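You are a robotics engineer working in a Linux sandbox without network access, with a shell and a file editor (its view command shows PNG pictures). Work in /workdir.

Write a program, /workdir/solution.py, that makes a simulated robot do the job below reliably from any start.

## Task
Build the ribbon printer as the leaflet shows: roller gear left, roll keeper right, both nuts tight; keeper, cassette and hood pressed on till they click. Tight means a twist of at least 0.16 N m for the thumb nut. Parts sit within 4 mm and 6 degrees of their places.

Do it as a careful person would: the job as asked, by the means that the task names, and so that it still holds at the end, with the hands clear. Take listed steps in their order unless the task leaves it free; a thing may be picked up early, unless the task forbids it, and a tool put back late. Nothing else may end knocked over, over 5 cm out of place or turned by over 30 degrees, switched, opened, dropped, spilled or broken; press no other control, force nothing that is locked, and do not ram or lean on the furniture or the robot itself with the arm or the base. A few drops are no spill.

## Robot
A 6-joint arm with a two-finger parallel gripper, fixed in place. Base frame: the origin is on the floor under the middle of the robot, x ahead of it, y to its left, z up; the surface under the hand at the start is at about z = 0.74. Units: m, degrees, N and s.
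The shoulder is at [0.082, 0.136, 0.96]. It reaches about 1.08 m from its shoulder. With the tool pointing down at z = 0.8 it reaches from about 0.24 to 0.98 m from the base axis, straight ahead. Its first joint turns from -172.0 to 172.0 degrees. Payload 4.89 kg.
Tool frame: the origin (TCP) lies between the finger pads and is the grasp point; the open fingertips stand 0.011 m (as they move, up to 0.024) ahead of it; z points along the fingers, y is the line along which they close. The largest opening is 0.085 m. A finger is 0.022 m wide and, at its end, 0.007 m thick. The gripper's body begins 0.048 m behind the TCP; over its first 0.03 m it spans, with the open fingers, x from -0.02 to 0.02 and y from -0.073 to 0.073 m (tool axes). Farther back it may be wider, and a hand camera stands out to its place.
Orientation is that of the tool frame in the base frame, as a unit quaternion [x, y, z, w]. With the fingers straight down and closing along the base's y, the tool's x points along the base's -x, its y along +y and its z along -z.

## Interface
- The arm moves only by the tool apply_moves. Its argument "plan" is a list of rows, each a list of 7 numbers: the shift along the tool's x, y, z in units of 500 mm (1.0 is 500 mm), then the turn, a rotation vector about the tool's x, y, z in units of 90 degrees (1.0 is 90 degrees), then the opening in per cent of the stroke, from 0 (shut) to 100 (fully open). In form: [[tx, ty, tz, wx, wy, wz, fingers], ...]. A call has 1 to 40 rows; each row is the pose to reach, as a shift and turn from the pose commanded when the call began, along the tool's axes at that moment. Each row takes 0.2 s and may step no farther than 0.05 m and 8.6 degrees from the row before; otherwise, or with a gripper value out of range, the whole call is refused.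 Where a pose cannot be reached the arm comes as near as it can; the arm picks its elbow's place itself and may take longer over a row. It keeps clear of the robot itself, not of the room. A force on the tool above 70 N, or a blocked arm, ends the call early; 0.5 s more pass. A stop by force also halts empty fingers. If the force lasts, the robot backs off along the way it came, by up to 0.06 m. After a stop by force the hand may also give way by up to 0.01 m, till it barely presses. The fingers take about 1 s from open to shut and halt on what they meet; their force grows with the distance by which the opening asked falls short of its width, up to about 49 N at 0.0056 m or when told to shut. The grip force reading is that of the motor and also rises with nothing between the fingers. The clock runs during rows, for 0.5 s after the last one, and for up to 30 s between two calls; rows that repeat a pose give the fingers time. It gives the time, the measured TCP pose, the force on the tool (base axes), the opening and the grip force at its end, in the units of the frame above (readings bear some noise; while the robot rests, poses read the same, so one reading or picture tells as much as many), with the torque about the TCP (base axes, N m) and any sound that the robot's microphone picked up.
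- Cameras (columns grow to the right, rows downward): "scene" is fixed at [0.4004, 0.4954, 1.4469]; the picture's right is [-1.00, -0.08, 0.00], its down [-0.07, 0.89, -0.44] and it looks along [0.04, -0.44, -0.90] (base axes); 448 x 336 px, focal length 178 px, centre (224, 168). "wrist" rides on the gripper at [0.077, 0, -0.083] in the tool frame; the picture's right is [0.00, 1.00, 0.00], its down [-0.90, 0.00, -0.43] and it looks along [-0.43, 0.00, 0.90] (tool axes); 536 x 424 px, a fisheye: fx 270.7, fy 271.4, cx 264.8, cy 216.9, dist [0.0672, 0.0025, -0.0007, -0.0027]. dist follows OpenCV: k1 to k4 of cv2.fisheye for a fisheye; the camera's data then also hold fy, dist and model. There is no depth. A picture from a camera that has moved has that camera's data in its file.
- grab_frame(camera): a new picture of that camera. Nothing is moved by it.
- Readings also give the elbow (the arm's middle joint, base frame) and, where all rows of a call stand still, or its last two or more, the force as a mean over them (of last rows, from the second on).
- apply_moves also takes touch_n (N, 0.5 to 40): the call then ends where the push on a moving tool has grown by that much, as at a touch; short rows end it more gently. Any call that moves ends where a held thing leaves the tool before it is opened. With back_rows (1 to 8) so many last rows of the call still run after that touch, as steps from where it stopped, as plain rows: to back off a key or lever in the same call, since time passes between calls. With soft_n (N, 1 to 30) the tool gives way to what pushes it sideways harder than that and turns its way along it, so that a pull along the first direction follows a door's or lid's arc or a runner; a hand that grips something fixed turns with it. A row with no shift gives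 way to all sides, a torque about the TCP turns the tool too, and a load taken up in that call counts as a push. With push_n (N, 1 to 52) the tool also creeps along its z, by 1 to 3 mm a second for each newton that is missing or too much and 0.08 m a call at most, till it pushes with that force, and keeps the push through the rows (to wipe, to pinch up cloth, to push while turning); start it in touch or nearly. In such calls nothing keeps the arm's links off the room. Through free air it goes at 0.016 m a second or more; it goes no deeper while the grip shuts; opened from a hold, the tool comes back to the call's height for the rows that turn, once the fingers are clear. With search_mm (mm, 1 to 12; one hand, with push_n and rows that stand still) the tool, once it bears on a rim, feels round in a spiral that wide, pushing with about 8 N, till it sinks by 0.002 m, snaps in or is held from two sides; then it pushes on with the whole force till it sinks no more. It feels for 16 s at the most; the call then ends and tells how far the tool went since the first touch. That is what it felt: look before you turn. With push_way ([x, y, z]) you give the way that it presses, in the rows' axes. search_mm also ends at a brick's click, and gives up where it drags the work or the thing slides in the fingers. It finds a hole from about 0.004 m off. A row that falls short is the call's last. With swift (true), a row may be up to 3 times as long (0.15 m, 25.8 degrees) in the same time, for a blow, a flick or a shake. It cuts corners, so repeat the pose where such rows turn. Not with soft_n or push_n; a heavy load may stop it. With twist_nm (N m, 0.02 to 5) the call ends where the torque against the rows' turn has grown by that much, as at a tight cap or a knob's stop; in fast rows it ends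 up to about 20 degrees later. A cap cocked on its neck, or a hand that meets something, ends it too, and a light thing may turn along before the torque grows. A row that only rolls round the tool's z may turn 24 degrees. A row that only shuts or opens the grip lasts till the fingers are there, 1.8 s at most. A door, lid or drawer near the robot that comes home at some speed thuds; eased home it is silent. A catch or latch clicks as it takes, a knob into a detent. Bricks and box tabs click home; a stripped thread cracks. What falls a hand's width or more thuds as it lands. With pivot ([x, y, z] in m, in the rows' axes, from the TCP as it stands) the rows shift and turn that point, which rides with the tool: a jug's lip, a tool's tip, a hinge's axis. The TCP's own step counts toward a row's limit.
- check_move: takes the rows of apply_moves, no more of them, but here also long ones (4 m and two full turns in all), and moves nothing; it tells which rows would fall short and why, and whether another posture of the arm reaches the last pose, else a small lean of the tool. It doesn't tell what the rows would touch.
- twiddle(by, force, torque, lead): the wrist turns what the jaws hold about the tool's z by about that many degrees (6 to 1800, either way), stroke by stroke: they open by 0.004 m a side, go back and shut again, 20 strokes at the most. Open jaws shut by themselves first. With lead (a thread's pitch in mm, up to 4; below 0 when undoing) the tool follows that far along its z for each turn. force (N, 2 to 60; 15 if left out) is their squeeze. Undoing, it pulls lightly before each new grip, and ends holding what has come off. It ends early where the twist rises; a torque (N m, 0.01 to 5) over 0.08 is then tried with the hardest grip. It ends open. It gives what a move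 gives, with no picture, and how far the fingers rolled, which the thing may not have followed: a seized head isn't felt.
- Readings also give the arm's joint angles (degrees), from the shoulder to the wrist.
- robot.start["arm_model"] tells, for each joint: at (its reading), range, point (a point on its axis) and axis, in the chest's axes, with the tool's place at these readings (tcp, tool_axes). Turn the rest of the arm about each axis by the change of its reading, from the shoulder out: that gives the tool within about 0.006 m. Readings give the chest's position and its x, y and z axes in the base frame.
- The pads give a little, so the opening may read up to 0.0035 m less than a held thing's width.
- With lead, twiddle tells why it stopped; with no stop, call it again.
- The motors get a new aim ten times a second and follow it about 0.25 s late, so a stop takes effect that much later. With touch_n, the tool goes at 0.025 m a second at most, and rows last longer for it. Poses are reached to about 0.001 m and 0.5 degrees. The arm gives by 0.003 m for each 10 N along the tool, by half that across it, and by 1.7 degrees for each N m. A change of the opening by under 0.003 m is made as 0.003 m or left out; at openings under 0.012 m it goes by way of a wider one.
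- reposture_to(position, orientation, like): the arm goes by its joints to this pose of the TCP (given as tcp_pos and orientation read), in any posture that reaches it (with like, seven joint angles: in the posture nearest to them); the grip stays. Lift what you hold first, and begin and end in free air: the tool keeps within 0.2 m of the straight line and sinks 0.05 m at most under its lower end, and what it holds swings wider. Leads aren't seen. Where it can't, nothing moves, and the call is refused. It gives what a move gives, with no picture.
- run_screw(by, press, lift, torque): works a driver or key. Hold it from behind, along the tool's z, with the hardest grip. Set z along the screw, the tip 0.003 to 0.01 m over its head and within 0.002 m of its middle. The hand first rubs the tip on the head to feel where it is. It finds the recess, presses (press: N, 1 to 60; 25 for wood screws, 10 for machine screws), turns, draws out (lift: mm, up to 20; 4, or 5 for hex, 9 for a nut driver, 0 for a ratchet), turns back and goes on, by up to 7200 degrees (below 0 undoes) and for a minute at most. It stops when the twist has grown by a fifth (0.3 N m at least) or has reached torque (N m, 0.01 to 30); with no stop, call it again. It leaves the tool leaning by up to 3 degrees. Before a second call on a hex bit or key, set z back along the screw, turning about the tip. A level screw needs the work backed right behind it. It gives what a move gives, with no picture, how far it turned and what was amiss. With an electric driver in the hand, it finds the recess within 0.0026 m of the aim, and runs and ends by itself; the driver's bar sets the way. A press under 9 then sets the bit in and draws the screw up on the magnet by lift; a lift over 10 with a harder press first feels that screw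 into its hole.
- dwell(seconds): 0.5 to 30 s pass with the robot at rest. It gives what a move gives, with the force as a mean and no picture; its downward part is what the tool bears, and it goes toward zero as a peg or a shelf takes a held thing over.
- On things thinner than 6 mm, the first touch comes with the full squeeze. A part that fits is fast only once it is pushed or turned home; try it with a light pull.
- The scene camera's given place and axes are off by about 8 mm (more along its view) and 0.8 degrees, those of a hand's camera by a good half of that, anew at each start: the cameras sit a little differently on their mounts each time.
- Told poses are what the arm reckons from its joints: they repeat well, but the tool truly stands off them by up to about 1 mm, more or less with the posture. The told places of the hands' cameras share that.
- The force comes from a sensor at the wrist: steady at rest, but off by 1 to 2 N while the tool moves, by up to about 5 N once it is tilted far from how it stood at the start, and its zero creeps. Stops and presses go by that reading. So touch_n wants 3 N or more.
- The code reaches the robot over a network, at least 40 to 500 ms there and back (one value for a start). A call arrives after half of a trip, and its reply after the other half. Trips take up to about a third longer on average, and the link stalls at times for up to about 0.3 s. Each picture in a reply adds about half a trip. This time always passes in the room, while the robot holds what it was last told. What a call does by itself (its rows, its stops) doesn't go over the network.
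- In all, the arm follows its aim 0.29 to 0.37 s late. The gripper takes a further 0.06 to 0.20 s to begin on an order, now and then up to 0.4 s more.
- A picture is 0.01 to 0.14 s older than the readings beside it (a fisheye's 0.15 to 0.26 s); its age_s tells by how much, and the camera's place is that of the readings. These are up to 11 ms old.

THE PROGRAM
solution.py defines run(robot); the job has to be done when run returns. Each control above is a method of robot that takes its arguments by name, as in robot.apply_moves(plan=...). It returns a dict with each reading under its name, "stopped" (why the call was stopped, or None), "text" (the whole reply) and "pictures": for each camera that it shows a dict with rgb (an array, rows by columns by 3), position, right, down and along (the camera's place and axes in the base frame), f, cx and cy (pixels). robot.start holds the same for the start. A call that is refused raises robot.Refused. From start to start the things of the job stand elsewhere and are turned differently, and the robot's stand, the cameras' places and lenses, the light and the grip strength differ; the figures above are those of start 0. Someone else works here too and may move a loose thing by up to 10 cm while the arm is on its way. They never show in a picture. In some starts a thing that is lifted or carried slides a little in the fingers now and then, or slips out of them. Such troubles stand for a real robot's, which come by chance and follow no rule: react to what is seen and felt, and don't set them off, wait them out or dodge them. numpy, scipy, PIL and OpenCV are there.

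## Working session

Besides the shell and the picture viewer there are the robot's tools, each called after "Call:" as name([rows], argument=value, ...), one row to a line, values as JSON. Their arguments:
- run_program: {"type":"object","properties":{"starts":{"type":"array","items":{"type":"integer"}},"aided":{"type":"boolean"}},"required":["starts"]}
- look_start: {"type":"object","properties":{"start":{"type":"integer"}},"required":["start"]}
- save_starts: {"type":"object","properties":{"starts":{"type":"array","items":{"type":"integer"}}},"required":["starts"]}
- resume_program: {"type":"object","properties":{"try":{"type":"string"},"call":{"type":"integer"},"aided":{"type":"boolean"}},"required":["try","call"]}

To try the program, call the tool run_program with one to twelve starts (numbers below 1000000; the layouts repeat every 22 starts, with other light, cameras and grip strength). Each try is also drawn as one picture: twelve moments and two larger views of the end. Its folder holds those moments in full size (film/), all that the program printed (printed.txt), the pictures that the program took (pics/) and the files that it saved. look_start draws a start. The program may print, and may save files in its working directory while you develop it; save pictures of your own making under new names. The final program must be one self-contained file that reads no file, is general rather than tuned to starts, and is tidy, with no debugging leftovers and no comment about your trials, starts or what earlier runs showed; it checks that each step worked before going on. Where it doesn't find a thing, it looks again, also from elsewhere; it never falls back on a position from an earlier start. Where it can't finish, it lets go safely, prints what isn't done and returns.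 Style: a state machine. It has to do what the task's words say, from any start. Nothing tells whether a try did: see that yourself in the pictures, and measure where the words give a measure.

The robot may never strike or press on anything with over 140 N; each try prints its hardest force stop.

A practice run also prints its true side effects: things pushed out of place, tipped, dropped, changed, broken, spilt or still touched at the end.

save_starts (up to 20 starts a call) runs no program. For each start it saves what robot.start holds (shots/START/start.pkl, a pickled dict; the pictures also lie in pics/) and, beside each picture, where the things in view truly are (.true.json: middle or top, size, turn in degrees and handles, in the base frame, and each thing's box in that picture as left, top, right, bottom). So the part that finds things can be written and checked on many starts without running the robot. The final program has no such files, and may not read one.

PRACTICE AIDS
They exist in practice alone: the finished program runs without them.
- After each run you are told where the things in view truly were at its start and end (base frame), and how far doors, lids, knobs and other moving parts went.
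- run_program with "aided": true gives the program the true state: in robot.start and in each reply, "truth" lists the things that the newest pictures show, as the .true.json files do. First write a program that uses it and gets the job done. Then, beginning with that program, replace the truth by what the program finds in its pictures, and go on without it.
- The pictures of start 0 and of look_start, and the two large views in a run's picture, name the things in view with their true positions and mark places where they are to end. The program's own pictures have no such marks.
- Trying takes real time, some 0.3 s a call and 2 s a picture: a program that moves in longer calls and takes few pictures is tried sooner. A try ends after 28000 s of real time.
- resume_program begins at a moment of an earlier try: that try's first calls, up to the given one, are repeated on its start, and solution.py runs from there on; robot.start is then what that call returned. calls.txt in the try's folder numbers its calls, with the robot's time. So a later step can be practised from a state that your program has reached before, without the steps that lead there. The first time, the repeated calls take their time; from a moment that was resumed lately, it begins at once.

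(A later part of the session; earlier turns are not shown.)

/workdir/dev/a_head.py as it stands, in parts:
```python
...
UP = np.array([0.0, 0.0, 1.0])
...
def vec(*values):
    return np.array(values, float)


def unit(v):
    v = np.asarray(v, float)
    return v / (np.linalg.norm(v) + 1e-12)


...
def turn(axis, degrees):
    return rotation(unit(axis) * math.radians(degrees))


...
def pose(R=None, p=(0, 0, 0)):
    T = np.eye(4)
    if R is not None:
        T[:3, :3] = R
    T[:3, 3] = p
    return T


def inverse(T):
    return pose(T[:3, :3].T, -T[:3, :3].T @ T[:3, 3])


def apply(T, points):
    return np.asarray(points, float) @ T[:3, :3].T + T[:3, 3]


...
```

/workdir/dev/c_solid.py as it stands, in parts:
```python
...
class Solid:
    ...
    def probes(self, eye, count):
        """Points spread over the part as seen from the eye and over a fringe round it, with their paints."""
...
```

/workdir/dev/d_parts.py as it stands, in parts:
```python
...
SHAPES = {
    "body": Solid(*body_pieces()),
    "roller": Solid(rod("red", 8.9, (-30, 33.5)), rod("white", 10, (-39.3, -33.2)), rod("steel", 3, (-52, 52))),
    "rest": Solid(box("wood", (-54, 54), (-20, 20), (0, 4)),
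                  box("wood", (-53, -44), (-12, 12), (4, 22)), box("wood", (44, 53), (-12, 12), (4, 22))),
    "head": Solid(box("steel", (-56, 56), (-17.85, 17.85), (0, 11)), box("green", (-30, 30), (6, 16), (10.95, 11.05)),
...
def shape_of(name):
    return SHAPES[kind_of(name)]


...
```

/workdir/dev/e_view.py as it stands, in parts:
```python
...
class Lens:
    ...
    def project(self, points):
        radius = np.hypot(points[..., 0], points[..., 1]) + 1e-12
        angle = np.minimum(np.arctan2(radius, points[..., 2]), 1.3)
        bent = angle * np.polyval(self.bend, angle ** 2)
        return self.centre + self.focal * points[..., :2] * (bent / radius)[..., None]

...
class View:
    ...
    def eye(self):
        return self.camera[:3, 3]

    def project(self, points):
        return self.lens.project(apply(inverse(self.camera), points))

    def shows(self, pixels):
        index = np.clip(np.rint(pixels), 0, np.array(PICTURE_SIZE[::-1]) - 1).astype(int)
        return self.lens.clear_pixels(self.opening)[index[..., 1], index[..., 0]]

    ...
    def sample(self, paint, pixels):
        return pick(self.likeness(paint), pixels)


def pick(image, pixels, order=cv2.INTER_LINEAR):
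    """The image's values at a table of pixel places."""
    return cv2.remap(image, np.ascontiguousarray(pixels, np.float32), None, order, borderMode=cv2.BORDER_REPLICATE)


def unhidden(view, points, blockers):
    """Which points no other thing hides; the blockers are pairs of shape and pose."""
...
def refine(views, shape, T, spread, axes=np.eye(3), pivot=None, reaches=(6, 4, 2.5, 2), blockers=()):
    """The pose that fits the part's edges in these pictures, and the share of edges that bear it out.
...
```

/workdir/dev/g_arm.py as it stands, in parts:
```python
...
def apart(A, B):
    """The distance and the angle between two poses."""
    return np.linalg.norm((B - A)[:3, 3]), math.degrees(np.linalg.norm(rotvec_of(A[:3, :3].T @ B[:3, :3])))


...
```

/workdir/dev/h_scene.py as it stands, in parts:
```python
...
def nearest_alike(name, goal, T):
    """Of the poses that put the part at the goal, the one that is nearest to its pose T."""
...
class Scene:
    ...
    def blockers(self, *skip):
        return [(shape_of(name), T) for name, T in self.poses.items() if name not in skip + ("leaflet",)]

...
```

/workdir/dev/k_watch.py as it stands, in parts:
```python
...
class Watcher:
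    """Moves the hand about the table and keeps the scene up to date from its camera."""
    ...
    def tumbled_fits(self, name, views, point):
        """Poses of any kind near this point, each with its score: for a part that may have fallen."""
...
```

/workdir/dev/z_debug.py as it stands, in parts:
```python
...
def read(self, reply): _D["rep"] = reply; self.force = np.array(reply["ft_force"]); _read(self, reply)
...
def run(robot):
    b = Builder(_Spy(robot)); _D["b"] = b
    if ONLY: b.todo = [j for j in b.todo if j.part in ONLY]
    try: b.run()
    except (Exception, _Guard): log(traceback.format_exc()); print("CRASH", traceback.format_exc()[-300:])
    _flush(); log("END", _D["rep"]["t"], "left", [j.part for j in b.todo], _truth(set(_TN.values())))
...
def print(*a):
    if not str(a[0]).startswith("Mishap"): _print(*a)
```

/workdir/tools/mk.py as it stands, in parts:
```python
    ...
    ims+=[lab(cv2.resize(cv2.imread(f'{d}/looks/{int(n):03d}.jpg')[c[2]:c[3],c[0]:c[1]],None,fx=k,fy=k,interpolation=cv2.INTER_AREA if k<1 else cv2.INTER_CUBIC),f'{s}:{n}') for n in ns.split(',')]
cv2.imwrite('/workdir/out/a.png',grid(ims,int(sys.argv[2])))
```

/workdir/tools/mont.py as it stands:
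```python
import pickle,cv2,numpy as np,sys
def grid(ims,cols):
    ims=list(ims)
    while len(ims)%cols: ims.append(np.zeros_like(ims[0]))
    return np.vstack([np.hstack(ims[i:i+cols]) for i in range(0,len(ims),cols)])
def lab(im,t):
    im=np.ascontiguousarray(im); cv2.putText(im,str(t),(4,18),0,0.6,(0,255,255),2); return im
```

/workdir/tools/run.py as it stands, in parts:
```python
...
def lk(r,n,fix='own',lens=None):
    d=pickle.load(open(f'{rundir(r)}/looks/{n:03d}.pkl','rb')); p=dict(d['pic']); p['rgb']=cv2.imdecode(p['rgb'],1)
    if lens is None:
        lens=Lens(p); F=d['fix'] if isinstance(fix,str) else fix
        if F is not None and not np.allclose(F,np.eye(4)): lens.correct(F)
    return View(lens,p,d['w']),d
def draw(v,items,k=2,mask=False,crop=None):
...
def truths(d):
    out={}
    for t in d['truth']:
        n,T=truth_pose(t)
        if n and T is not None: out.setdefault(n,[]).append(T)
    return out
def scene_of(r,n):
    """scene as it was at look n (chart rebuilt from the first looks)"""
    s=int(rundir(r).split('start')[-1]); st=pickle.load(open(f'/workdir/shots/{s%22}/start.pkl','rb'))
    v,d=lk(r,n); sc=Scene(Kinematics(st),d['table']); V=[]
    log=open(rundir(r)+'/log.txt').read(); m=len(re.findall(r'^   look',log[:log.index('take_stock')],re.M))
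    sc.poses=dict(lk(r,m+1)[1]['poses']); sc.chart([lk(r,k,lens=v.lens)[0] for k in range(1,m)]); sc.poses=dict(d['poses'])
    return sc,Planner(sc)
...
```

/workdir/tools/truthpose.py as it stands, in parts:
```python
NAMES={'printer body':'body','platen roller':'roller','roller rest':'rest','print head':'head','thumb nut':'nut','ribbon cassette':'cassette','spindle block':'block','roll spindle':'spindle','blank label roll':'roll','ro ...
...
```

```bash
cd /workdir && cat dev/i_plan.py dev/j_jobs.py; cat tools/run.py tools/ed.py tools/build.sh
```

```text
# ---------------------------------------------------------------- choosing grasps

class Hold:
    """A way to take a part. The fingers close across its z axis; all sizes are in millimetres.

    The pads bear at the given height on that axis and reach past it by the depth. Their corners keep within the
    limits: over a floor, under a top and not too far past the axis, so that the part can lie on those sides.
    Slants are angles between the tool and the axis, sides are the turns round it at which the width holds.
    A hold is used to fit the part, to fetch it askew from afar, to turn it over, or to tug it into the open."""

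    def __init__(self, use, width, height, depth, limits=(), slants=(0, 12, 24, 36), sides=range(0, 360, 15)):
        self.use, self.width, self.height, self.depth, self.sides = use, width * MM, height, depth, sides
        self.floor, self.top, self.past = (*limits, *(-math.inf, math.inf, math.inf)[len(limits):])
        self.openings = [FULL_OPENING] if use == "fetch" else [self.width + play for play in (0.024, 0.014, 0.008)]
        self.slants = sorted({sign * slant for slant in slants for sign in (-1, 1)}, key=abs)

    def tool(self, slant, side):
        """The tool's pose in the part's frame."""
        R = turn(UP, side) @ turn(vec(0, 1, 0), slant) @ tool_down(180)
        cos, sin = -R[2, 2], math.hypot(R[0, 2], R[1, 2])
        height = self.height - self.depth * cos
        height = max(height, self.floor + 11 * sin) if cos >= 0 else min(height, self.top - 11 * sin)
        tip = UP * height + unit(R[:, 2] * (1, 1, 0)) * min(self.depth * sin, self.past - 11 * abs(cos))
        return pose(R, tip * MM - R[:, 2] * fingertip(self.width))


ASKEW = [side + turned for side in (0, 180) for turned in (-42, -28, -14, 0, 14, 28, 42)]
TURNING = (15, 35, 45, 55, 72, 90, 108, 125, 135, 145, 162, 180)
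HOLDS = {
    "roller": [Hold("fit", 17.8, 0, 7, slants=(90, 78, 102, 66, 114))],
    "head": [Hold("fit", 35.7, 6.5, 9, (1.5,), (0, 12, 24, 36, 46), (0, 180)),
             Hold("fetch", 40, 6.5, 9, (1.5,), (38, 46), ASKEW),
             Hold("turn", 35.7, 5.5, 9, (1.5, 9.5), TURNING, (0, 180))],
    "nut": [Hold("fit", 23, 10, 9, (3,)), Hold("turn", 23, 9.5, 9, (2, 13.5, 10), TURNING)],
    "cassette": [Hold("fit", 31.5, 23, 9, (12,), sides=(0, 180)), Hold("fit", 55, 23, 9, (12,), sides=(90, 270)),
                 Hold("fetch", 40, 21, 7, (5,), (38, 46), ASKEW),
                 Hold("turn", 31.5, 16, 9, (2, 30), TURNING, (0, 180)),
                 Hold("turn", 55, 16, 9, (2, 30, 14), TURNING, (90, 270))],
    "spindle": [Hold("fit", 24, 56, 8, slants=(0, 20, 35, 45, 52, 58, 65, 75, 90, 107))],
    "roll": [Hold("fit", 54, 37, 11), Hold("turn", 54, 25, 10, (2, 48), TURNING)],
    "keeper": [Hold("fit", 22, 9.5, 9, (4.3,)),
               Hold("turn", 58, 1.5, 9, (1, 12.5), (72, 90, 108, 120, 128, 140, 160, 180))],
    "reel": [Hold("fit", 54, 52, 10, slants=(45, 52, 60, 68, 90))],
    "hood": [Hold("fit", 14, 43, 9, (36.5,), sides=(0, 180)), Hold("fit", 44, 43, 9, (36.5,), sides=(90, 270))],
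}
# The ways in which a part can be put down, the best first. The keeper topples from its rim on to its right side.
RESTS = {
    "roller": [stance("roller", 90)],
    "head": [stance("head", tilt, about=(0, 1, 0)) for tilt in (0, 90, -90, 180)],
    "nut": [stance("nut", tilt) for tilt in (0, 90, 180)],
    "cassette": [stance("cassette"), stance("cassette", 90), stance("cassette", 90, about=(0, 1, 0)),
                 stance("cassette", 180)],
    "spindle": [stance("spindle", 107)],
    "roll": [stance("roll", tilt) for tilt in (0, 90)],
    "keeper": [stance("keeper", tilt) for tilt in (0, 60, 76, 180)],
    "reel": [stance("reel", 90)],
    "hood": [stance("hood")],
}
APPROACH, MOST_LEAN = 0.05, 70
Move = collections.namedtuple("Move", "cost hold pick opening place goal")


def pinches(name, T, table):
    """Wherever a part shows two opposite faces to fingers from above: how awkward it is, the tool's pose, the width."""
    middle, found = apply(T, shape_of(name).centre), []
    skin = apply(T, shape_of(name).skin(1.5 * MM)) - middle
    level = min((squared(T) if is_round(name) else T)[:3, :3].T, key=lambda axis: abs(axis[2]))
    standing = is_round(name) and abs(T[2, 2]) > 0.98
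    for yaw, lean in itertools.product(range(0, 360, 30 if standing else 90), (0, 14, -14, 28, -28, 42, -42)):
        R = tool_down(bearing(level) + yaw) @ turn(vec(0, 1, 0), lean)
        x, y, z = (skin @ R).T
        for beside in np.linspace(x.min() - 7 * MM, x.max() + 7 * MM, 25):
            on_pad = [np.abs(x - beside) < half for half in (12 * MM, 8 * MM)]
            for tip in z[on_pad[0]].min(initial=1) + np.array([4.5, 7, 10, 13, 17, 22, 31]) * MM:
                whole, core = y[on_pad[0] & (z < tip + 1 * MM)], y[on_pad[1] & (z < tip - 2 * MM)]
                low, width = whole.min(), np.ptp(whole)
                borne = min((core < low + 0.8 * MM).sum(), (core > low + width - 0.8 * MM).sum())
                tool = pose(R, middle + R @ (beside, low + width / 2, tip - fingertip(width)))
                if borne > 3 and 2 * MM < width < 0.075 and apply(tool, (0, 0, fingertip(width)))[2] > table + 1.5 * MM:
                    found.append((abs(beside) / 0.015 + abs(lean) / 12 + 20 / math.sqrt(borne), tool, width))
    return sorted(found, key=lambda f: f[0])


class Planner:
    """Picks a grasp that leaves room both where a part is taken and where it is put."""

    def __init__(self, scene):
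        self.scene, self.model = scene, scene.model

    def price(self, name, tool, opening, ways):
        """What a tool pose costs, given the ways on which the hand comes and goes; None if it won't do."""
        poses = [tool] + [shifted(tool, way) for way in ways]
        if lean_of(tool) > MOST_LEAN or abs(tool[2, 1]) > 0.55 or min(self.model.margin(T) for T in poses) < 5:
            return None
        room = 1.0
        for T in poses:
            room = min(room, self.scene.room(T, opening, (name,)))
            if room < 1 * MM:
                return None
        roll = abs(self.model.joints(tool)[5])
        return lean_of(tool) / 12 + max(0.0, 3 - room / (2 * MM)) + roll / 150 + max(0.0, roll - 140) / 10

    def picks(self, name, T, hold, slant):
        found = {}
        for side in hold.sides:
            tool = T @ hold.tool(slant, side)
            askew = abs(wrap(side, 180)) / 7 * (hold.use == "fetch")
            for extra, opening in enumerate(hold.openings):
                cost = self.price(name, tool, opening, [-APPROACH * tool[:3, 2], 0.03 * UP])
                if cost is not None:
                    found[side] = cost + extra + askew + 6 * abs(tool[2, 1]), tool, opening
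                    break
        return found

    def places(self, name, goal, rise, hold, slant, level):
        found = {}
        for side in hold.sides:
            tool = goal @ hold.tool(slant, side)
            if level and abs(tool[2, 1]) > 0.1:
                continue
            cost = self.price(name, tool, hold.width + 0.008, [-0.03 * tool[:3, 2], rise * UP])
            if cost is not None:
                found[side] = cost + 6 * abs(tool[2, 1]), tool
        return found

    def move(self, name, T, goal, rise, known=None):
        """The cheapest way to take the part from T to the goal in one grasp, or None.

        On the way to a stopover, the picks that are known already are given, and any hold will do."""
        stopover = known is not None
        uses = ["fit"] if not stopover else ["fit", "fetch" if min(T[2, 2], goal[2, 2]) > 0.99 else "turn"]
        best, known = None, known if stopover else {}
        if is_round(name):
            T, goal = squared(T), squared(goal)
        for number, hold in enumerate(HOLDS[kind_of(name)]):
            for slant in hold.slants if hold.use in uses else ():
                least = min(lean_of(goal @ hold.tool(slant, side)) for side in hold.sides)
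                if least > MOST_LEAN or (best is not None and least / 12 + number + 0.5 > best.cost):
                    continue
                if (number, slant) not in known:
                    known[number, slant] = self.picks(name, T, hold, slant)
                picks = known[number, slant]
                places = self.places(name, goal, rise, hold, slant, stopover) if picks else {}
                for (a, pick), (b, place) in itertools.product(picks.items(), places.items()):
                    if is_round(name) or a == b or (kind_of(name) in HALF_TURN_ALIKE and abs(a - b) == 180):
                        cost = pick[0] + place[0] + number
                        if best is None or cost < best.cost:
                            best = Move(cost, hold, pick[1], pick[2], place[1], goal)
        return best

    def resting_places(self, name, near, most):
        """Poses on the bare table at which the part could wait: a list for each way to lie and each spot."""
        spots = self.scene.open_spots(shape_of(name).radius + 0.02, near, (name,))[:most]
        for rests in RESTS[kind_of(name)]:
            yaws = [0] if is_round(name) and abs(rests[2, 2]) > 0.99 else range(0, 360, 30)
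            for spot in spots:
                yield [flat_pose(spot, yaw) @ rests for yaw in yaws]

    def stopover(self, name, T, goal, rise, further, spots):
        """A move to a bare spot from which the part can get to the goal with so many further stopovers, or None."""
        known = {}
        for poses in self.resting_places(name, T[:3, 3], spots):
            moves = [self.move(name, T, there, 0.03, known) for there in poses]
            for first in sorted(filter(None, moves), key=lambda move: move.cost)[:2 if further else None]:
                if self.stopover(name, first.goal, goal, rise, further - 1, 1) if further \
                        else self.move(name, first.goal, goal, rise):
                    return first
        return None

    def next_move(self, name, T, goal, rise):
        """The first move of the shortest series that takes the part to the goal, or None."""
        move = self.move(name, T, goal, rise)
        for further, spots in enumerate((8, 3, 2)):
            move = move or self.stopover(name, T, goal, rise, further, spots)
        return move

    def tug(self, name, T):
        """A move that draws a hemmed-in part to a bare spot as it lies, at the height of its place; or None."""
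        scene, skin = self.scene, apply(T, shape_of(name).skin(4 * MM))
        spots = scene.open_spots(shape_of(name).radius + 0.02, scene.middle(name), (name,))[:8]
        lifts = (0.002, 0.03, 0.05, 0.08)[int(skin[:, 2].min() > scene.table + 3 * MM):]
        ways = [(spot - scene.middle(name)) * (1, 1, 0) + lift * UP for spot in spots for lift in lifts]
        clear = []
        for way in sorted(ways, key=lambda way: np.linalg.norm(way) + 2 * way[2]):
            up = pose(p=way * UP)
            path = straight(np.eye(4), up, 0.006) + straight(up, pose(p=way), 0.006)
            gaps = np.array([scene.gaps(apply(step, skin), (name,), 5 * MM).min() for step in [np.eye(4)] + path])
            if (gaps > np.maximum.accumulate(gaps) - 1.5 * MM).all():
                clear.append((way, path))
        for cost, tool, width in pinches(name, T, scene.table) if clear else ():
            for opening in (width + 0.014, width + 0.007):
                if opening > FULL_OPENING or self.price(None, tool, opening, [-APPROACH * tool[:3, 2]]) is None:
                    continue
                for way, path in clear:
                    if self.price(name, tool, width, [step[:3, 3] for step in path[::2]]) is not None:
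                        hold = Hold("tug", width / MM, 0, 0)
                        return Move(cost, hold, tool, opening, shifted(tool, way), shifted(T, way))
        return None

    def way_down(self, name, tool, grasp, opening):
        """A tool pose at which the held part, as it sits in the fingers, lies on or just over bare table; or None."""
        spins = [pose(turn(UP, spin)) for spin in (range(0, 360, 15) if is_round(name) else [0])]
        for lift in (0, 0.006, 0.015):
            for poses in self.resting_places(name, tool[:3, 3], 4):
                options = [shifted(there, lift * UP) @ spin @ inverse(grasp) for there in poses for spin in spins]
                for option in sorted(options, key=lambda T: 2 * lean_of(T) + apart(T, tool)[1] + 200 * abs(T[2, 1])):
                    if self.price(name, option, opening, [-0.03 * option[:3, 2], 0.03 * UP]) is not None:
                        return option
        return None

    def viewpoints(self, point, opening, load=None, height=0.115):
        """Tool poses from which the camera sees this point well, past any load, the handiest first."""
        out = (point - self.model.base) * (1, 1, 0)
        found = []
        for side in (180, 135, 225, 90, 270, 45, 315):
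            for rise, drawn in itertools.product((0, 0.04, 0.1), (0, 0.04, 0.08, 0.14, 0.2)):
                tool = pose(tool_down(bearing(out) + side), point - unit(out) * drawn + UP * (height + rise))
                tool = tool if load is None else shifted(tool, -0.06 * tool[:3, 0])
                if self.model.margin(tool) > 5 and self.scene.room(tool, opening, load=load) > 0.012:
                    found.append((drawn * (1 if side == 180 else 3) + rise / 2, side, tool))
                    break
        return [(side, tool) for _, side, tool in sorted(found, key=lambda f: f[0])]


# ---------------------------------------------------------------- the steps of the leaflet

ALONG_X = turn(vec(0, 1, 0), 90)


class Job:
    """A part, what it goes on and its seat there; all sizes are in millimetres.

    Entry is the height above the seat at which the part first meets anything, and up to the slack it counts as in.
    A push fit has the opening and the height on the part at which fingertips can press it home."""

    def __init__(self, part, base, seat, entry, slack, axes=None, push_fit=None, guide=None):
        self.part, self.base, self.guide = part, base, guide or base
        self.seat, self.entry, self.slack = pose(axes, np.array(seat) * MM), entry * MM, slack * MM
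        self.push_fit = push_fit and np.array(push_fit) * MM


JOBS = [
    Job("spindle", "block", (0, 0, 4), 24, 2.5),
    Job("roller", "body", (0, -68.85, 31.2), 17, 2.5, ALONG_X),
    Job("head", "body", (0, -80.2, 45), 23, 2),
    Job("nut 1", "body", (-STUD[0], STUD[1], 56), 12, 7),
    Job("nut 2", "body", (STUD[0], STUD[1], 56), 12, 7),
    Job("cassette", "body", (0, -25.8, 8), 7, 4.2, push_fit=(8, 32)),
    Job("roll", "spindle", (0, 0, 27), 77, 3.5),
    Job("keeper", "spindle", (0, 0, 77), 27, 5, push_fit=(28, 3), guide="roll"),
    Job("reel", "body", (-52, 48.2, 43.9), 19, 3, ALONG_X),
    Job("hood", "body", (0, 50.6, 45), 28, 13, push_fit=(22, 35)),
]
# exec(open('tools/run.py').read()); v,d=lk('011_start9',3)
import sys,time,pickle,re; sys.path.insert(0,'/workdir/tools')
import glob as _g
exec(''.join(open(f).read() for f in sorted(_g.glob('/workdir/dev/[a-l]_*.py')))+open('/workdir/tools/truthpose.py').read())
from mont import *
np.set_printoptions(suppress=True,linewidth=200,precision=3)
_L={}
def rundir(r): return sorted(_g.glob(f'/workdir/runs/{r}*'))[-1]
def lk(r,n,fix='own',lens=None):
    d=pickle.load(open(f'{rundir(r)}/looks/{n:03d}.pkl','rb')); p=dict(d['pic']); p['rgb']=cv2.imdecode(p['rgb'],1)
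    if lens is None:
        lens=Lens(p); F=d['fix'] if isinstance(fix,str) else fix
        if F is not None and not np.allclose(F,np.eye(4)): lens.correct(F)
    return View(lens,p,d['w']),d
def draw(v,items,k=2,mask=False,crop=None):
    im=np.clip(255*(np.maximum(v.rgb,0)/255.)**0.8,0,255).astype(np.uint8)[...,::-1].copy()
    if mask: im[~v.lens.clear_pixels(v.opening),0]=160
    im=cv2.resize(im,None,fx=k,fy=k,interpolation=cv2.INTER_CUBIC)
    for sh,T,*c in items:
        eye=apply(inverse(T),v.eye); P=sh.edges(eye,max(1*MM,min(sh.radius/8,np.linalg.norm(eye)/70)))[0]
        for u in (v.project(apply(T,P))+0.5)*k-0.5: cv2.circle(im,(int(u[0]*16),int(u[1]*16)),10,c[0] if c else (0,0,255),-1,cv2.LINE_AA,4)
    if crop: im=im[crop[2]*k:crop[3]*k,crop[0]*k:crop[1]*k]
    return im
def truths(d):
    out={}
    for t in d['truth']:
        n,T=truth_pose(t)
        if n and T is not None: out.setdefault(n,[]).append(T)
    return out
def scene_of(r,n):
    """scene as it was at look n (chart rebuilt from the first looks)"""
    s=int(rundir(r).split('start')[-1]); st=pickle.load(open(f'/workdir/shots/{s%22}/start.pkl','rb'))
    v,d=lk(r,n); sc=Scene(Kinematics(st),d['table']); V=[]
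    log=open(rundir(r)+'/log.txt').read(); m=len(re.findall(r'^   look',log[:log.index('take_stock')],re.M))
    sc.poses=dict(lk(r,m+1)[1]['poses']); sc.chart([lk(r,k,lens=v.lens)[0] for k in range(1,m)]); sc.poses=dict(d['poses'])
    return sc,Planner(sc)
def mapimg(sc,marks=(),k=3):
    im=np.zeros(sc.bare.shape+(3,),np.uint8)+40; im[sc.seen]=(60,60,160); im[sc.bare]=(120,170,200); im[sc.to_clutter==0]=(0,0,255)
    im=cv2.resize(im,None,fx=k,fy=k,interpolation=cv2.INTER_NEAREST)
    def px(P): return (((P[:,:2]-sc.grid[0,0,:2])/sc.CELL+0.5)*k)[:,::-1].astype(int)
    for n,T in sc.poses.items():
        for u in px(apply(T,skin_of(kind_of(n)))): cv2.circle(im,tuple(u),0,(200,80,0),-1)
        cv2.putText(im,n,tuple(px(T[None,:3,3])[0]),0,0.4,(0,0,0))
    for p in marks: cv2.circle(im,tuple(px(np.array([p]))[0]),3,(0,255,0),-1)
    c=px(sc.model.base[None])[0]; cv2.circle(im,tuple(c),int(0.92/sc.CELL*k),(255,255,255),1)
    ys,xs=np.nonzero(cv2.resize(sc.bare.astype(np.uint8),None,fx=k,fy=k)); return im[max(0,ys.min()-20):ys.max()+20,max(0,xs.min()-20):xs.max()+20][::-1,::-1].copy()
def sub(f,a,b):
    f='/workdir/dev/'+f if '/' not in f else f
    s=open(f).read(); assert s.count(a)==1,(f,a,s.count(a)); open(f,'w').write(s.replace(a,b))
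def between(f,a,b,new):
    f='/workdir/dev/'+f if '/' not in f else f
    s=open(f).read(); i=s.index(a); j=s.index(b,i); open(f,'w').write(s[:i]+new+s[j:])
#!/bin/bash
# build.sh final | build.sh [ONLY list as python]
cd /workdir
cat dev/[a-l]_*.py > solution.py
if [ "$1" != final ]; then
  echo "ONLY = ${1:-None}" >> solution.py
  echo "STATES = '$(cat dev/states.txt)'.split()" >> solution.py
  cat dev/z_debug.py >> solution.py
  [ -n "$2" ] && cat "$2" >> solution.py
fi
python tools/names.py
```

```bash
cd /workdir && cat > /tmp/mark.py <<'EOF'
exec(open('/workdir/tools/run.py').read())
MARKS = {"cassette": ("hub","blue",[turn(vec(1,0,0),a) for a in (0,180,90,270)]),
         "head": ("green","steel",[np.eye(3)]+[turn(a,180) for a in np.eye(3)])}
def mark(view,name,T,blockers=()):
    paint,ground,_=MARKS[name]; shape=SHAPES[name]
    points,paints=shape.probes(apply(inverse(T),view.eye),40)
    points=apply(T,points[paints==paint])
    if not len(points): return 0.0,0
    points=points[unhidden(view,points,blockers)]
    if not len(points): return 0.0,0
    pixels=view.project(points[None])
    return float(((view.sample(paint,pixels)-view.sample(ground,pixels))*view.shows(pixels)).sum()),len(points)
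def alts(name,T):
    c=SHAPES[name].centre
    return [T@pose(R,c-R@c) for R in MARKS[name][2]]
if __name__=='__main__':
  for r,ns,name in [('032_start419',[54,55,56,63,64,65,72,73,74,81,82,83,88,89,90,91,127,128,129,136,137,138],'cassette'),('019_start136',[55,56,57],'head'),('022_start192',[53,54,55],'head'),('023_start192',[63,64,65,72,73,74],'head')]:
    for n in ns:
        try:
            v,d=lk(r,n)
        except Exception as e:
            print(r,n,e); continue
        tr=truths(d).get(name)
        if not tr: print(r,n,'no truth',[ (t['name'] if 'name' in t else t) for t in d['truth']][:3]); continue
        T=tr[0]
        print(r,n,'z',T[:3,2],[ '%.0f/%d'%mark(v,name,A) for A in alts(name,T)])
EOF
python /tmp/mark.py; cat tools/truthpose.py
```

```text
032_start419 54 z [0. 0. 1.] ['-189/262', '0/0', '0/0', '0/0']
032_start419 55 z [0. 0. 1.] ['-213/235', '0/0', '-37/70', '0/0']
032_start419 56 z [0. 0. 1.] ['-152/237', '0/0', '0/0', '-63/72']
032_start419 63 z [0. 0. 1.] ['-173/234', '0/0', '-36/43', '0/0']
032_start419 64 z [0. 0. 1.] ['-211/235', '0/0', '0/0', '19/45']
032_start419 65 z [0. 0. 1.] ['-144/229', '0/0', '-38/45', '0/0']
032_start419 72 z [0. 0. 1.] ['-144/263', '0/0', '0/0', '0/0']
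032_start419 73 z [0. 0. 1.] ['-128/241', '0/0', '0/0', '-24/70']
032_start419 74 z [0. 0. 1.] ['-89/227', '0/0', '-30/72', '0/0']
032_start419 81 z [0. 0. 1.] ['-110/233', '0/0', '-18/37', '0/0']
032_start419 82 z [0. 0. 1.] ['-109/232', '0/0', '0/0', '-11/50']
032_start419 83 z [0. 0. 1.] ['-106/229', '0/0', '-25/51', '0/0']
032_start419 88 z [0. 0. 1.] ['-191/213', '0/0', '-67/74', '0/0']
032_start419 89 z [0. 0. 1.] ['-118/166', '0/0', '-95/115', '0/0']
032_start419 90 z [0. 0. 1.] ['-123/166', '0/0', '-101/116', '0/0']
032_start419 91 z [0. 0. 1.] ['-150/172', '0/0', '-61/115', '0/0']
032_start419 127 z [0. 0. 1.] ['-180/234', '0/0', '9/71', '0/0']
032_start419 128 z [0. 0. 1.] ['-219/244', '0/0', '3/12', '0/0']
032_start419 129 z [0. 0. 1.] ['-133/245', '0/0', '0/0', '3/7']
032_start419 136 z [0. 0. 1.] ['-195/234', '0/0', '-61/69', '0/0']
032_start419 137 z [0. 0. 1.] ['-220/244', '0/0', '-4/10', '0/0']
032_start419 138 z [0. 0. 1.] ['-132/257', '0/0', '0/0', '2/8']
019_start136 55 no truth []
019_start136 56 no truth []
019_start136 57 no truth []
022_start192 53 z [0. 0. 1.] ['-95/225', '0/0', '0/0', '-52/180']
022_start192 54 z [0. 0. 1.] ['-100/196', '0/0', '0/0', '-45/226']
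022_start192 55 z [0. 0. 1.] ['-107/216', '0/0', '0/0', '-8/231']
023_start192 63 z [0. 0. 1.] ['-204/228', '0/0', '0/0', '-186/199']
023_start192 64 z [0. 0. 1.] ['-164/198', '0/0', '0/0', '-195/226']
023_start192 65 z [0. 0. 1.] ['-175/198', '0/0', '0/0', '-172/196']
023_start192 72 z [0. 0. 1.] ['-58/219', '0/0', '0/0', '-40/214']
023_start192 73 z [0. 0. 1.] ['-19/217', '0/0', '0/0', '-75/219']
023_start192 74 z [0. 0. 1.] ['-32/235', '0/0', '0/0', '-74/180']
NAMES={'printer body':'body','platen roller':'roller','roller rest':'rest','print head':'head','thumb nut':'nut','ribbon cassette':'cassette','spindle block':'block','roll spindle':'spindle','blank label roll':'roll','roll keeper':'keeper','roll hood':'hood'}
ZX_=np.array([[0,0,1],[1,0,0],[0,1,0.]])
def truth_pose(t):
    n=NAMES.get(t['name']); c=np.array(t['centre'])
    if n is None: return None,None
    if n=='roller': return n,pose(turn(UP,t['yaw'])@ZX_,c)
    if n=='spindle' and t['tilt']>5: return n,None
    return n,flat_pose(c-UP*t['size'][2]/2,t['yaw'])
```

```bash
cd /workdir && cat > /tmp/m2.py <<'EOF'
exec(open('/tmp/mark.py').read().split("if __name__")[0])
ims=[]
for r,ns,name in [('032_start419',[63,64,65,72,73,74,81,82,83,127,128,129],'cassette'),('022_start192',[53,54,55],'head'),('023_start192',[72,73,74],'head')]:
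    for n in ns:
        v,d=lk(r,n); T=truths(d)[name][0]; c=apply(T,SHAPES[name].centre); u=v.project(c).astype(int)
        im=draw(v,[],2); x0=int(np.clip(u[0]-65,0,536-130)); y0=int(np.clip(u[1]-65,0,424-130))
        im=im[2*y0:2*y0+260,2*x0:2*x0+260].copy(); cv2.putText(im,str(n),(5,20),0,0.6,(0,0,255),2); ims.append(im)
cv2.imwrite('out/a.png',np.vstack([np.hstack(ims[i:i+6]) for i in range(0,18,6)]))
EOF
python /tmp/m2.py
```

```text
(no output)
```

View /workdir/out/a.png

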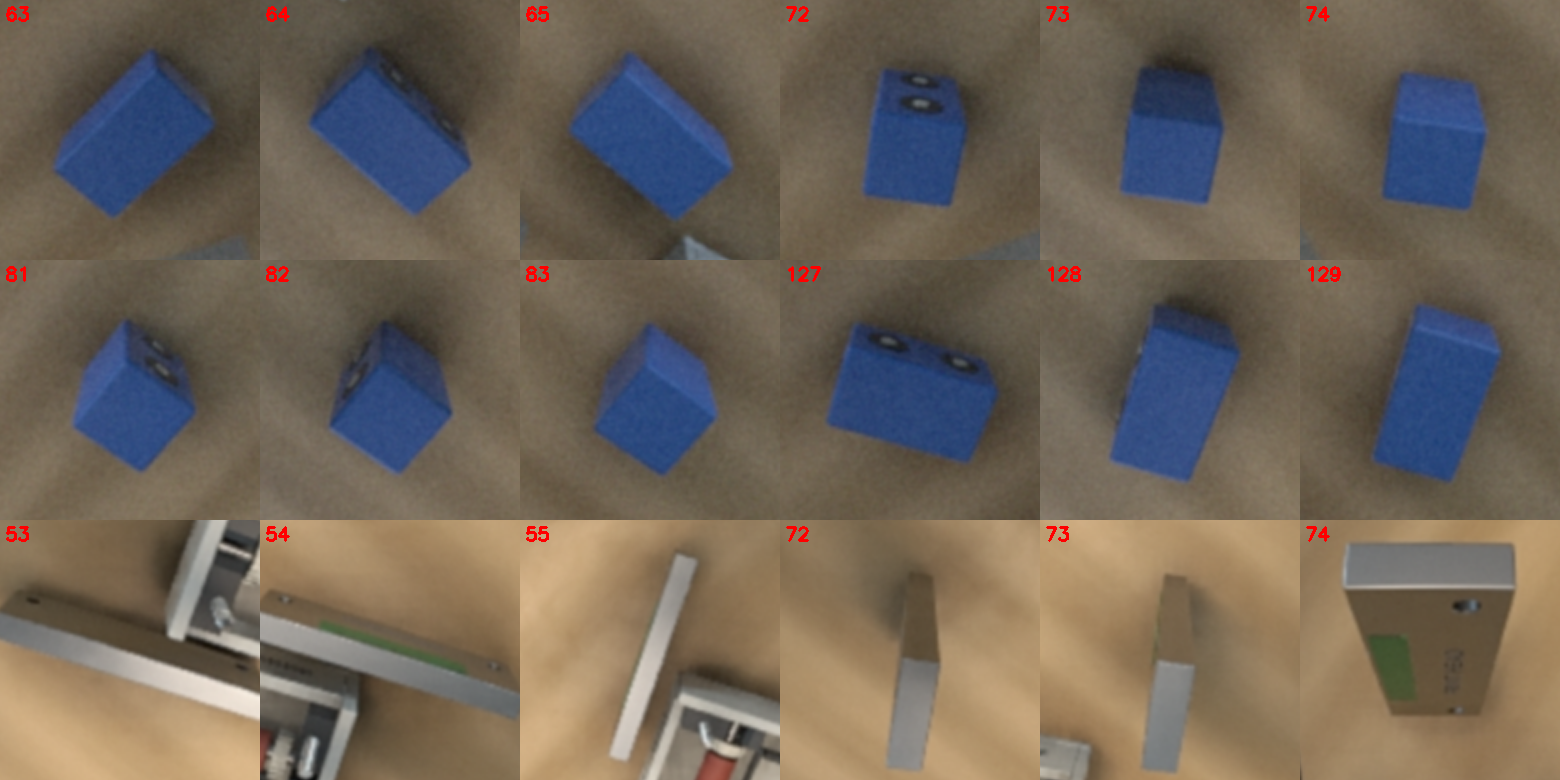

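```bash
cd /workdir && cat > /tmp/m3.py <<'EOF'
exec(open('/workdir/tools/run.py').read())
MARKS = {"cassette": (("hub","blue"),[turn(vec(1,0,0),a) for a in (0,180,90,270)]),
         "head": (("green","steel"),[np.eye(3)]+[turn(a,180) for a in np.eye(3)])}
def mark(view,name,T,blockers=()):
    shape=SHAPES[name]
    points,paints=shape.probes(UP,24)
    points=apply(T,points)
    facing=unit(view.eye-points.mean(axis=0))@T[:3,2]
    pixels=view.project(points[None])
    seen=view.shows(pixels)[0]&unhidden(view,points,blockers)
    hues=[pick(view.tones,pixels)[0,seen&(paints==p),1:] for p in MARKS[name][0]]
    if facing<0.05 or min(map(len,hues))<10: return 0,0
    return facing,np.linalg.norm(np.median(hues[0],axis=0)-np.median(hues[1],axis=0))
def alts(name,T):
    c=SHAPES[name].centre
    return [T@pose(R,c-R@c) for R in MARKS[name][1]]
def watcher(r,n):
    w=Watcher.__new__(Watcher); w.scene,w.planner=scene_of(r,n); w.held=None; w.barren=collections.defaultdict(list); w.lost={}
    return w
if __name__=='__main__':
  for r,ns,name in [('032_start419',k,'cassette') for k in ([54,55,56],[63,64,65],[72,73,74],[81,82,83],[127,128,129],[136,137,138])]+[('022_start192',[53,54,55],'head'),('023_start192',[63,64,65],'head'),('023_start192',[72,73,74],'head')]:
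    w=watcher(r,ns[-1]); V=[lk(r,n)[0] for n in ns]; d=lk(r,ns[0])[1]
    c=[np.array(t['centre']) for t in d['truth'] if NAMES.get(t['name'])==name][0]
    t0=time.time(); T,s=max(w.tumbled_fits(name,V,c),key=lambda f:f[1])
    print(r,ns,'score %.2f'%s,'%.1fs'%(time.time()-t0))
    for A in alts(name,T):
        print('    z',A[:3,2],' '.join('%.2f:%.2f'%mark(v,name,A,w.scene.blockers(name)) for v in V))
EOF
python /tmp/m3.py
```

```text
032_start419 [54, 55, 56] score 0.78 24.6s
    z [-0.009  0.015 -1.   ] 0.00:0.00 0.00:0.00 0.00:0.00
    z [ 0.009 -0.015  1.   ] 0.92:0.02 0.91:0.01 0.92:0.02
    z [ 0.66  -0.751 -0.017] 0.00:0.00 0.00:0.00 0.29:0.01
    z [-0.66   0.751  0.017] 0.00:0.00 0.31:0.04 0.00:0.00
032_start419 [63, 64, 65] score 0.74 22.0s
    z [ 0.002  0.008 -1.   ] 0.00:0.00 0.00:0.00 0.00:0.00
    z [-0.002 -0.008  1.   ] 0.92:0.01 0.92:0.02 0.92:0.02
    z [0.004 1.    0.008] 0.00:0.00 0.20:0.20 0.00:0.00
    z [-0.004 -1.    -0.008] 0.18:0.05 0.00:0.00 0.19:0.05
032_start419 [72, 73, 74] score 0.78 21.9s
    z [0.868 0.496 0.008] 0.00:0.00 0.00:0.00 0.00:0.00
    z [-0.868 -0.496 -0.008] 0.29:0.34 0.00:0.00 0.00:0.00
    z [-0.496  0.868  0.   ] 0.00:0.00 0.30:0.02 0.00:0.00
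    z [ 0.496 -0.868 -0.   ] 0.00:0.00 0.00:0.00 0.30:0.01
032_start419 [81, 82, 83] score 0.58 22.5s
    z [-1.    -0.001 -0.002] 0.21:0.22 0.15:0.11 0.00:0.00
    z [1.    0.001 0.002] 0.00:0.00 0.00:0.00 0.16:0.03
    z [ 0.001 -1.    -0.   ] 0.16:0.02 0.00:0.00 0.22:0.01
    z [-0.001  1.     0.   ] 0.00:0.00 0.22:0.03 0.00:0.00
032_start419 [127, 128, 129] score 0.71 22.7s
    z [ 0.002  0.02  -1.   ] 0.00:0.00 0.00:0.00 0.00:0.00
    z [-0.002 -0.02   1.   ] 0.91:0.00 0.91:0.01 0.92:0.02
    z [-0.862 -0.507 -0.012] 0.29:0.35 0.00:0.00 0.00:0.00
    z [0.862 0.507 0.012] 0.00:0.00 0.00:0.00 0.00:0.00
032_start419 [136, 137, 138] score 0.75 22.1s
    z [ 0.002  0.025 -1.   ] 0.00:0.00 0.00:0.00 0.00:0.00
    z [-0.002 -0.025  1.   ] 0.92:0.01 0.91:0.01 0.93:0.02
    z [-0.867 -0.497 -0.014] 0.27:0.00 0.00:0.00 0.00:0.00
    z [0.867 0.497 0.014] 0.00:0.00 0.00:0.00 0.00:0.00
022_start192 [53, 54, 55] score 0.50 46.2s
    z [ 0.425 -0.905 -0.003] 0.00:0.00 0.28:0.40 0.00:0.00
    z [-0.425  0.905  0.003] 0.31:0.04 0.00:0.00 0.00:0.00
    z [-0.425  0.905  0.003] 0.30:0.02 0.00:0.00 0.00:0.00
    z [ 0.425 -0.905 -0.003] 0.00:0.00 0.28:0.06 0.00:0.00
023_start192 [63, 64, 65] score 0.63 37.1s
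    z [-0.002  0.006 -1.   ] 0.00:0.00 0.00:0.00 0.00:0.00
    z [ 0.002 -0.006  1.   ] 0.93:0.02 0.93:0.02 0.89:0.01
    z [ 0.002 -0.006  1.   ] 0.93:0.02 0.93:0.00 0.89:0.01
    z [-0.002  0.006 -1.   ] 0.00:0.00 0.00:0.00 0.00:0.00
023_start192 [72, 73, 74] score 0.10 31.6s
    z [-0.844 -0.537 -0.001] 0.00:0.00 0.00:0.00 0.00:0.00
    z [0.844 0.537 0.001] 0.00:0.00 0.00:0.00 0.34:0.01
    z [0.844 0.537 0.001] 0.00:0.00 0.00:0.00 0.35:0.02
    z [-0.844 -0.537 -0.001] 0.00:0.00 0.00:0.00 0.00:0.00
```

```bash
cd /workdir && cat > /tmp/m4.py <<'EOF'
exec(open('/tmp/m3.py').read().split("if __name__")[0])
import os
res={'head':[],'cassette':[]}
for rd in sorted(_g.glob('runs/027_*')+_g.glob('runs/032_*')+_g.glob('runs/026_*')+_g.glob('runs/025_*')):
    r=os.path.basename(rd)
    if not os.path.isdir(rd+'/looks'): continue
    for n in range(1,32):
        try: v,d=lk(r,n)
        except Exception: continue
        if np.allclose(d['fix'],np.eye(4)): continue
        tr=truths(d)
        for name in res:
            if name not in tr or name not in d['poses']: continue
            T=d['poses'][name]
            if apart(nearest_alike(name,tr[name][0],T),T)[0]>0.003 or abs(T[2,3]-0.74)>0.004: continue
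            dist=np.linalg.norm(v.eye-T[:3,3])
            if dist>0.5: continue
            bl=[(shape_of(k),P) for k,P in d['poses'].items() if k not in (name,'leaflet')]
            T,sup=refine([v],SHAPES[name],T,(5,5,0.7,0,0,4),blockers=bl)
            if sup<0.45: continue
            f,c=mark(v,name,T,bl)
            if f: res[name].append((c,f,dist,r,n))
for name,L in res.items():
    L.sort(); print(name,len(L),np.percentile([l[0] for l in L],[0,1,5,25,50,95]))
    for l in L[:8]: print('   %.2f f%.2f d%.2f %s %d'%l)
EOF
python /tmp/m4.py
```

```text
head 249 [0.095 0.159 0.298 0.416 0.497 0.696]
   0.09 f0.50 d0.44 026_start313 10
   0.16 f0.15 d0.38 027_start409 15
   0.16 f0.56 d0.40 027_start403 14
   0.16 f0.17 d0.38 026_start321 16
   0.21 f0.50 d0.46 027_start401 8
   0.21 f0.20 d0.37 027_start409 14
   0.23 f0.21 d0.37 026_start321 15
   0.25 f0.24 d0.37 026_start321 13
cassette 134 [0.036 0.061 0.165 0.343 0.437 0.629]
   0.04 f0.29 d0.48 027_start406 12
   0.06 f0.11 d0.20 032_start418 11
   0.07 f0.35 d0.49 027_start406 10
   0.10 f0.13 d0.21 026_start308 13
   0.12 f0.27 d0.40 027_start400 7
   0.14 f0.19 d0.24 032_start418 9
   0.15 f0.20 d0.25 026_start308 11
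   0.17 f0.28 d0.40 026_start312 7
```

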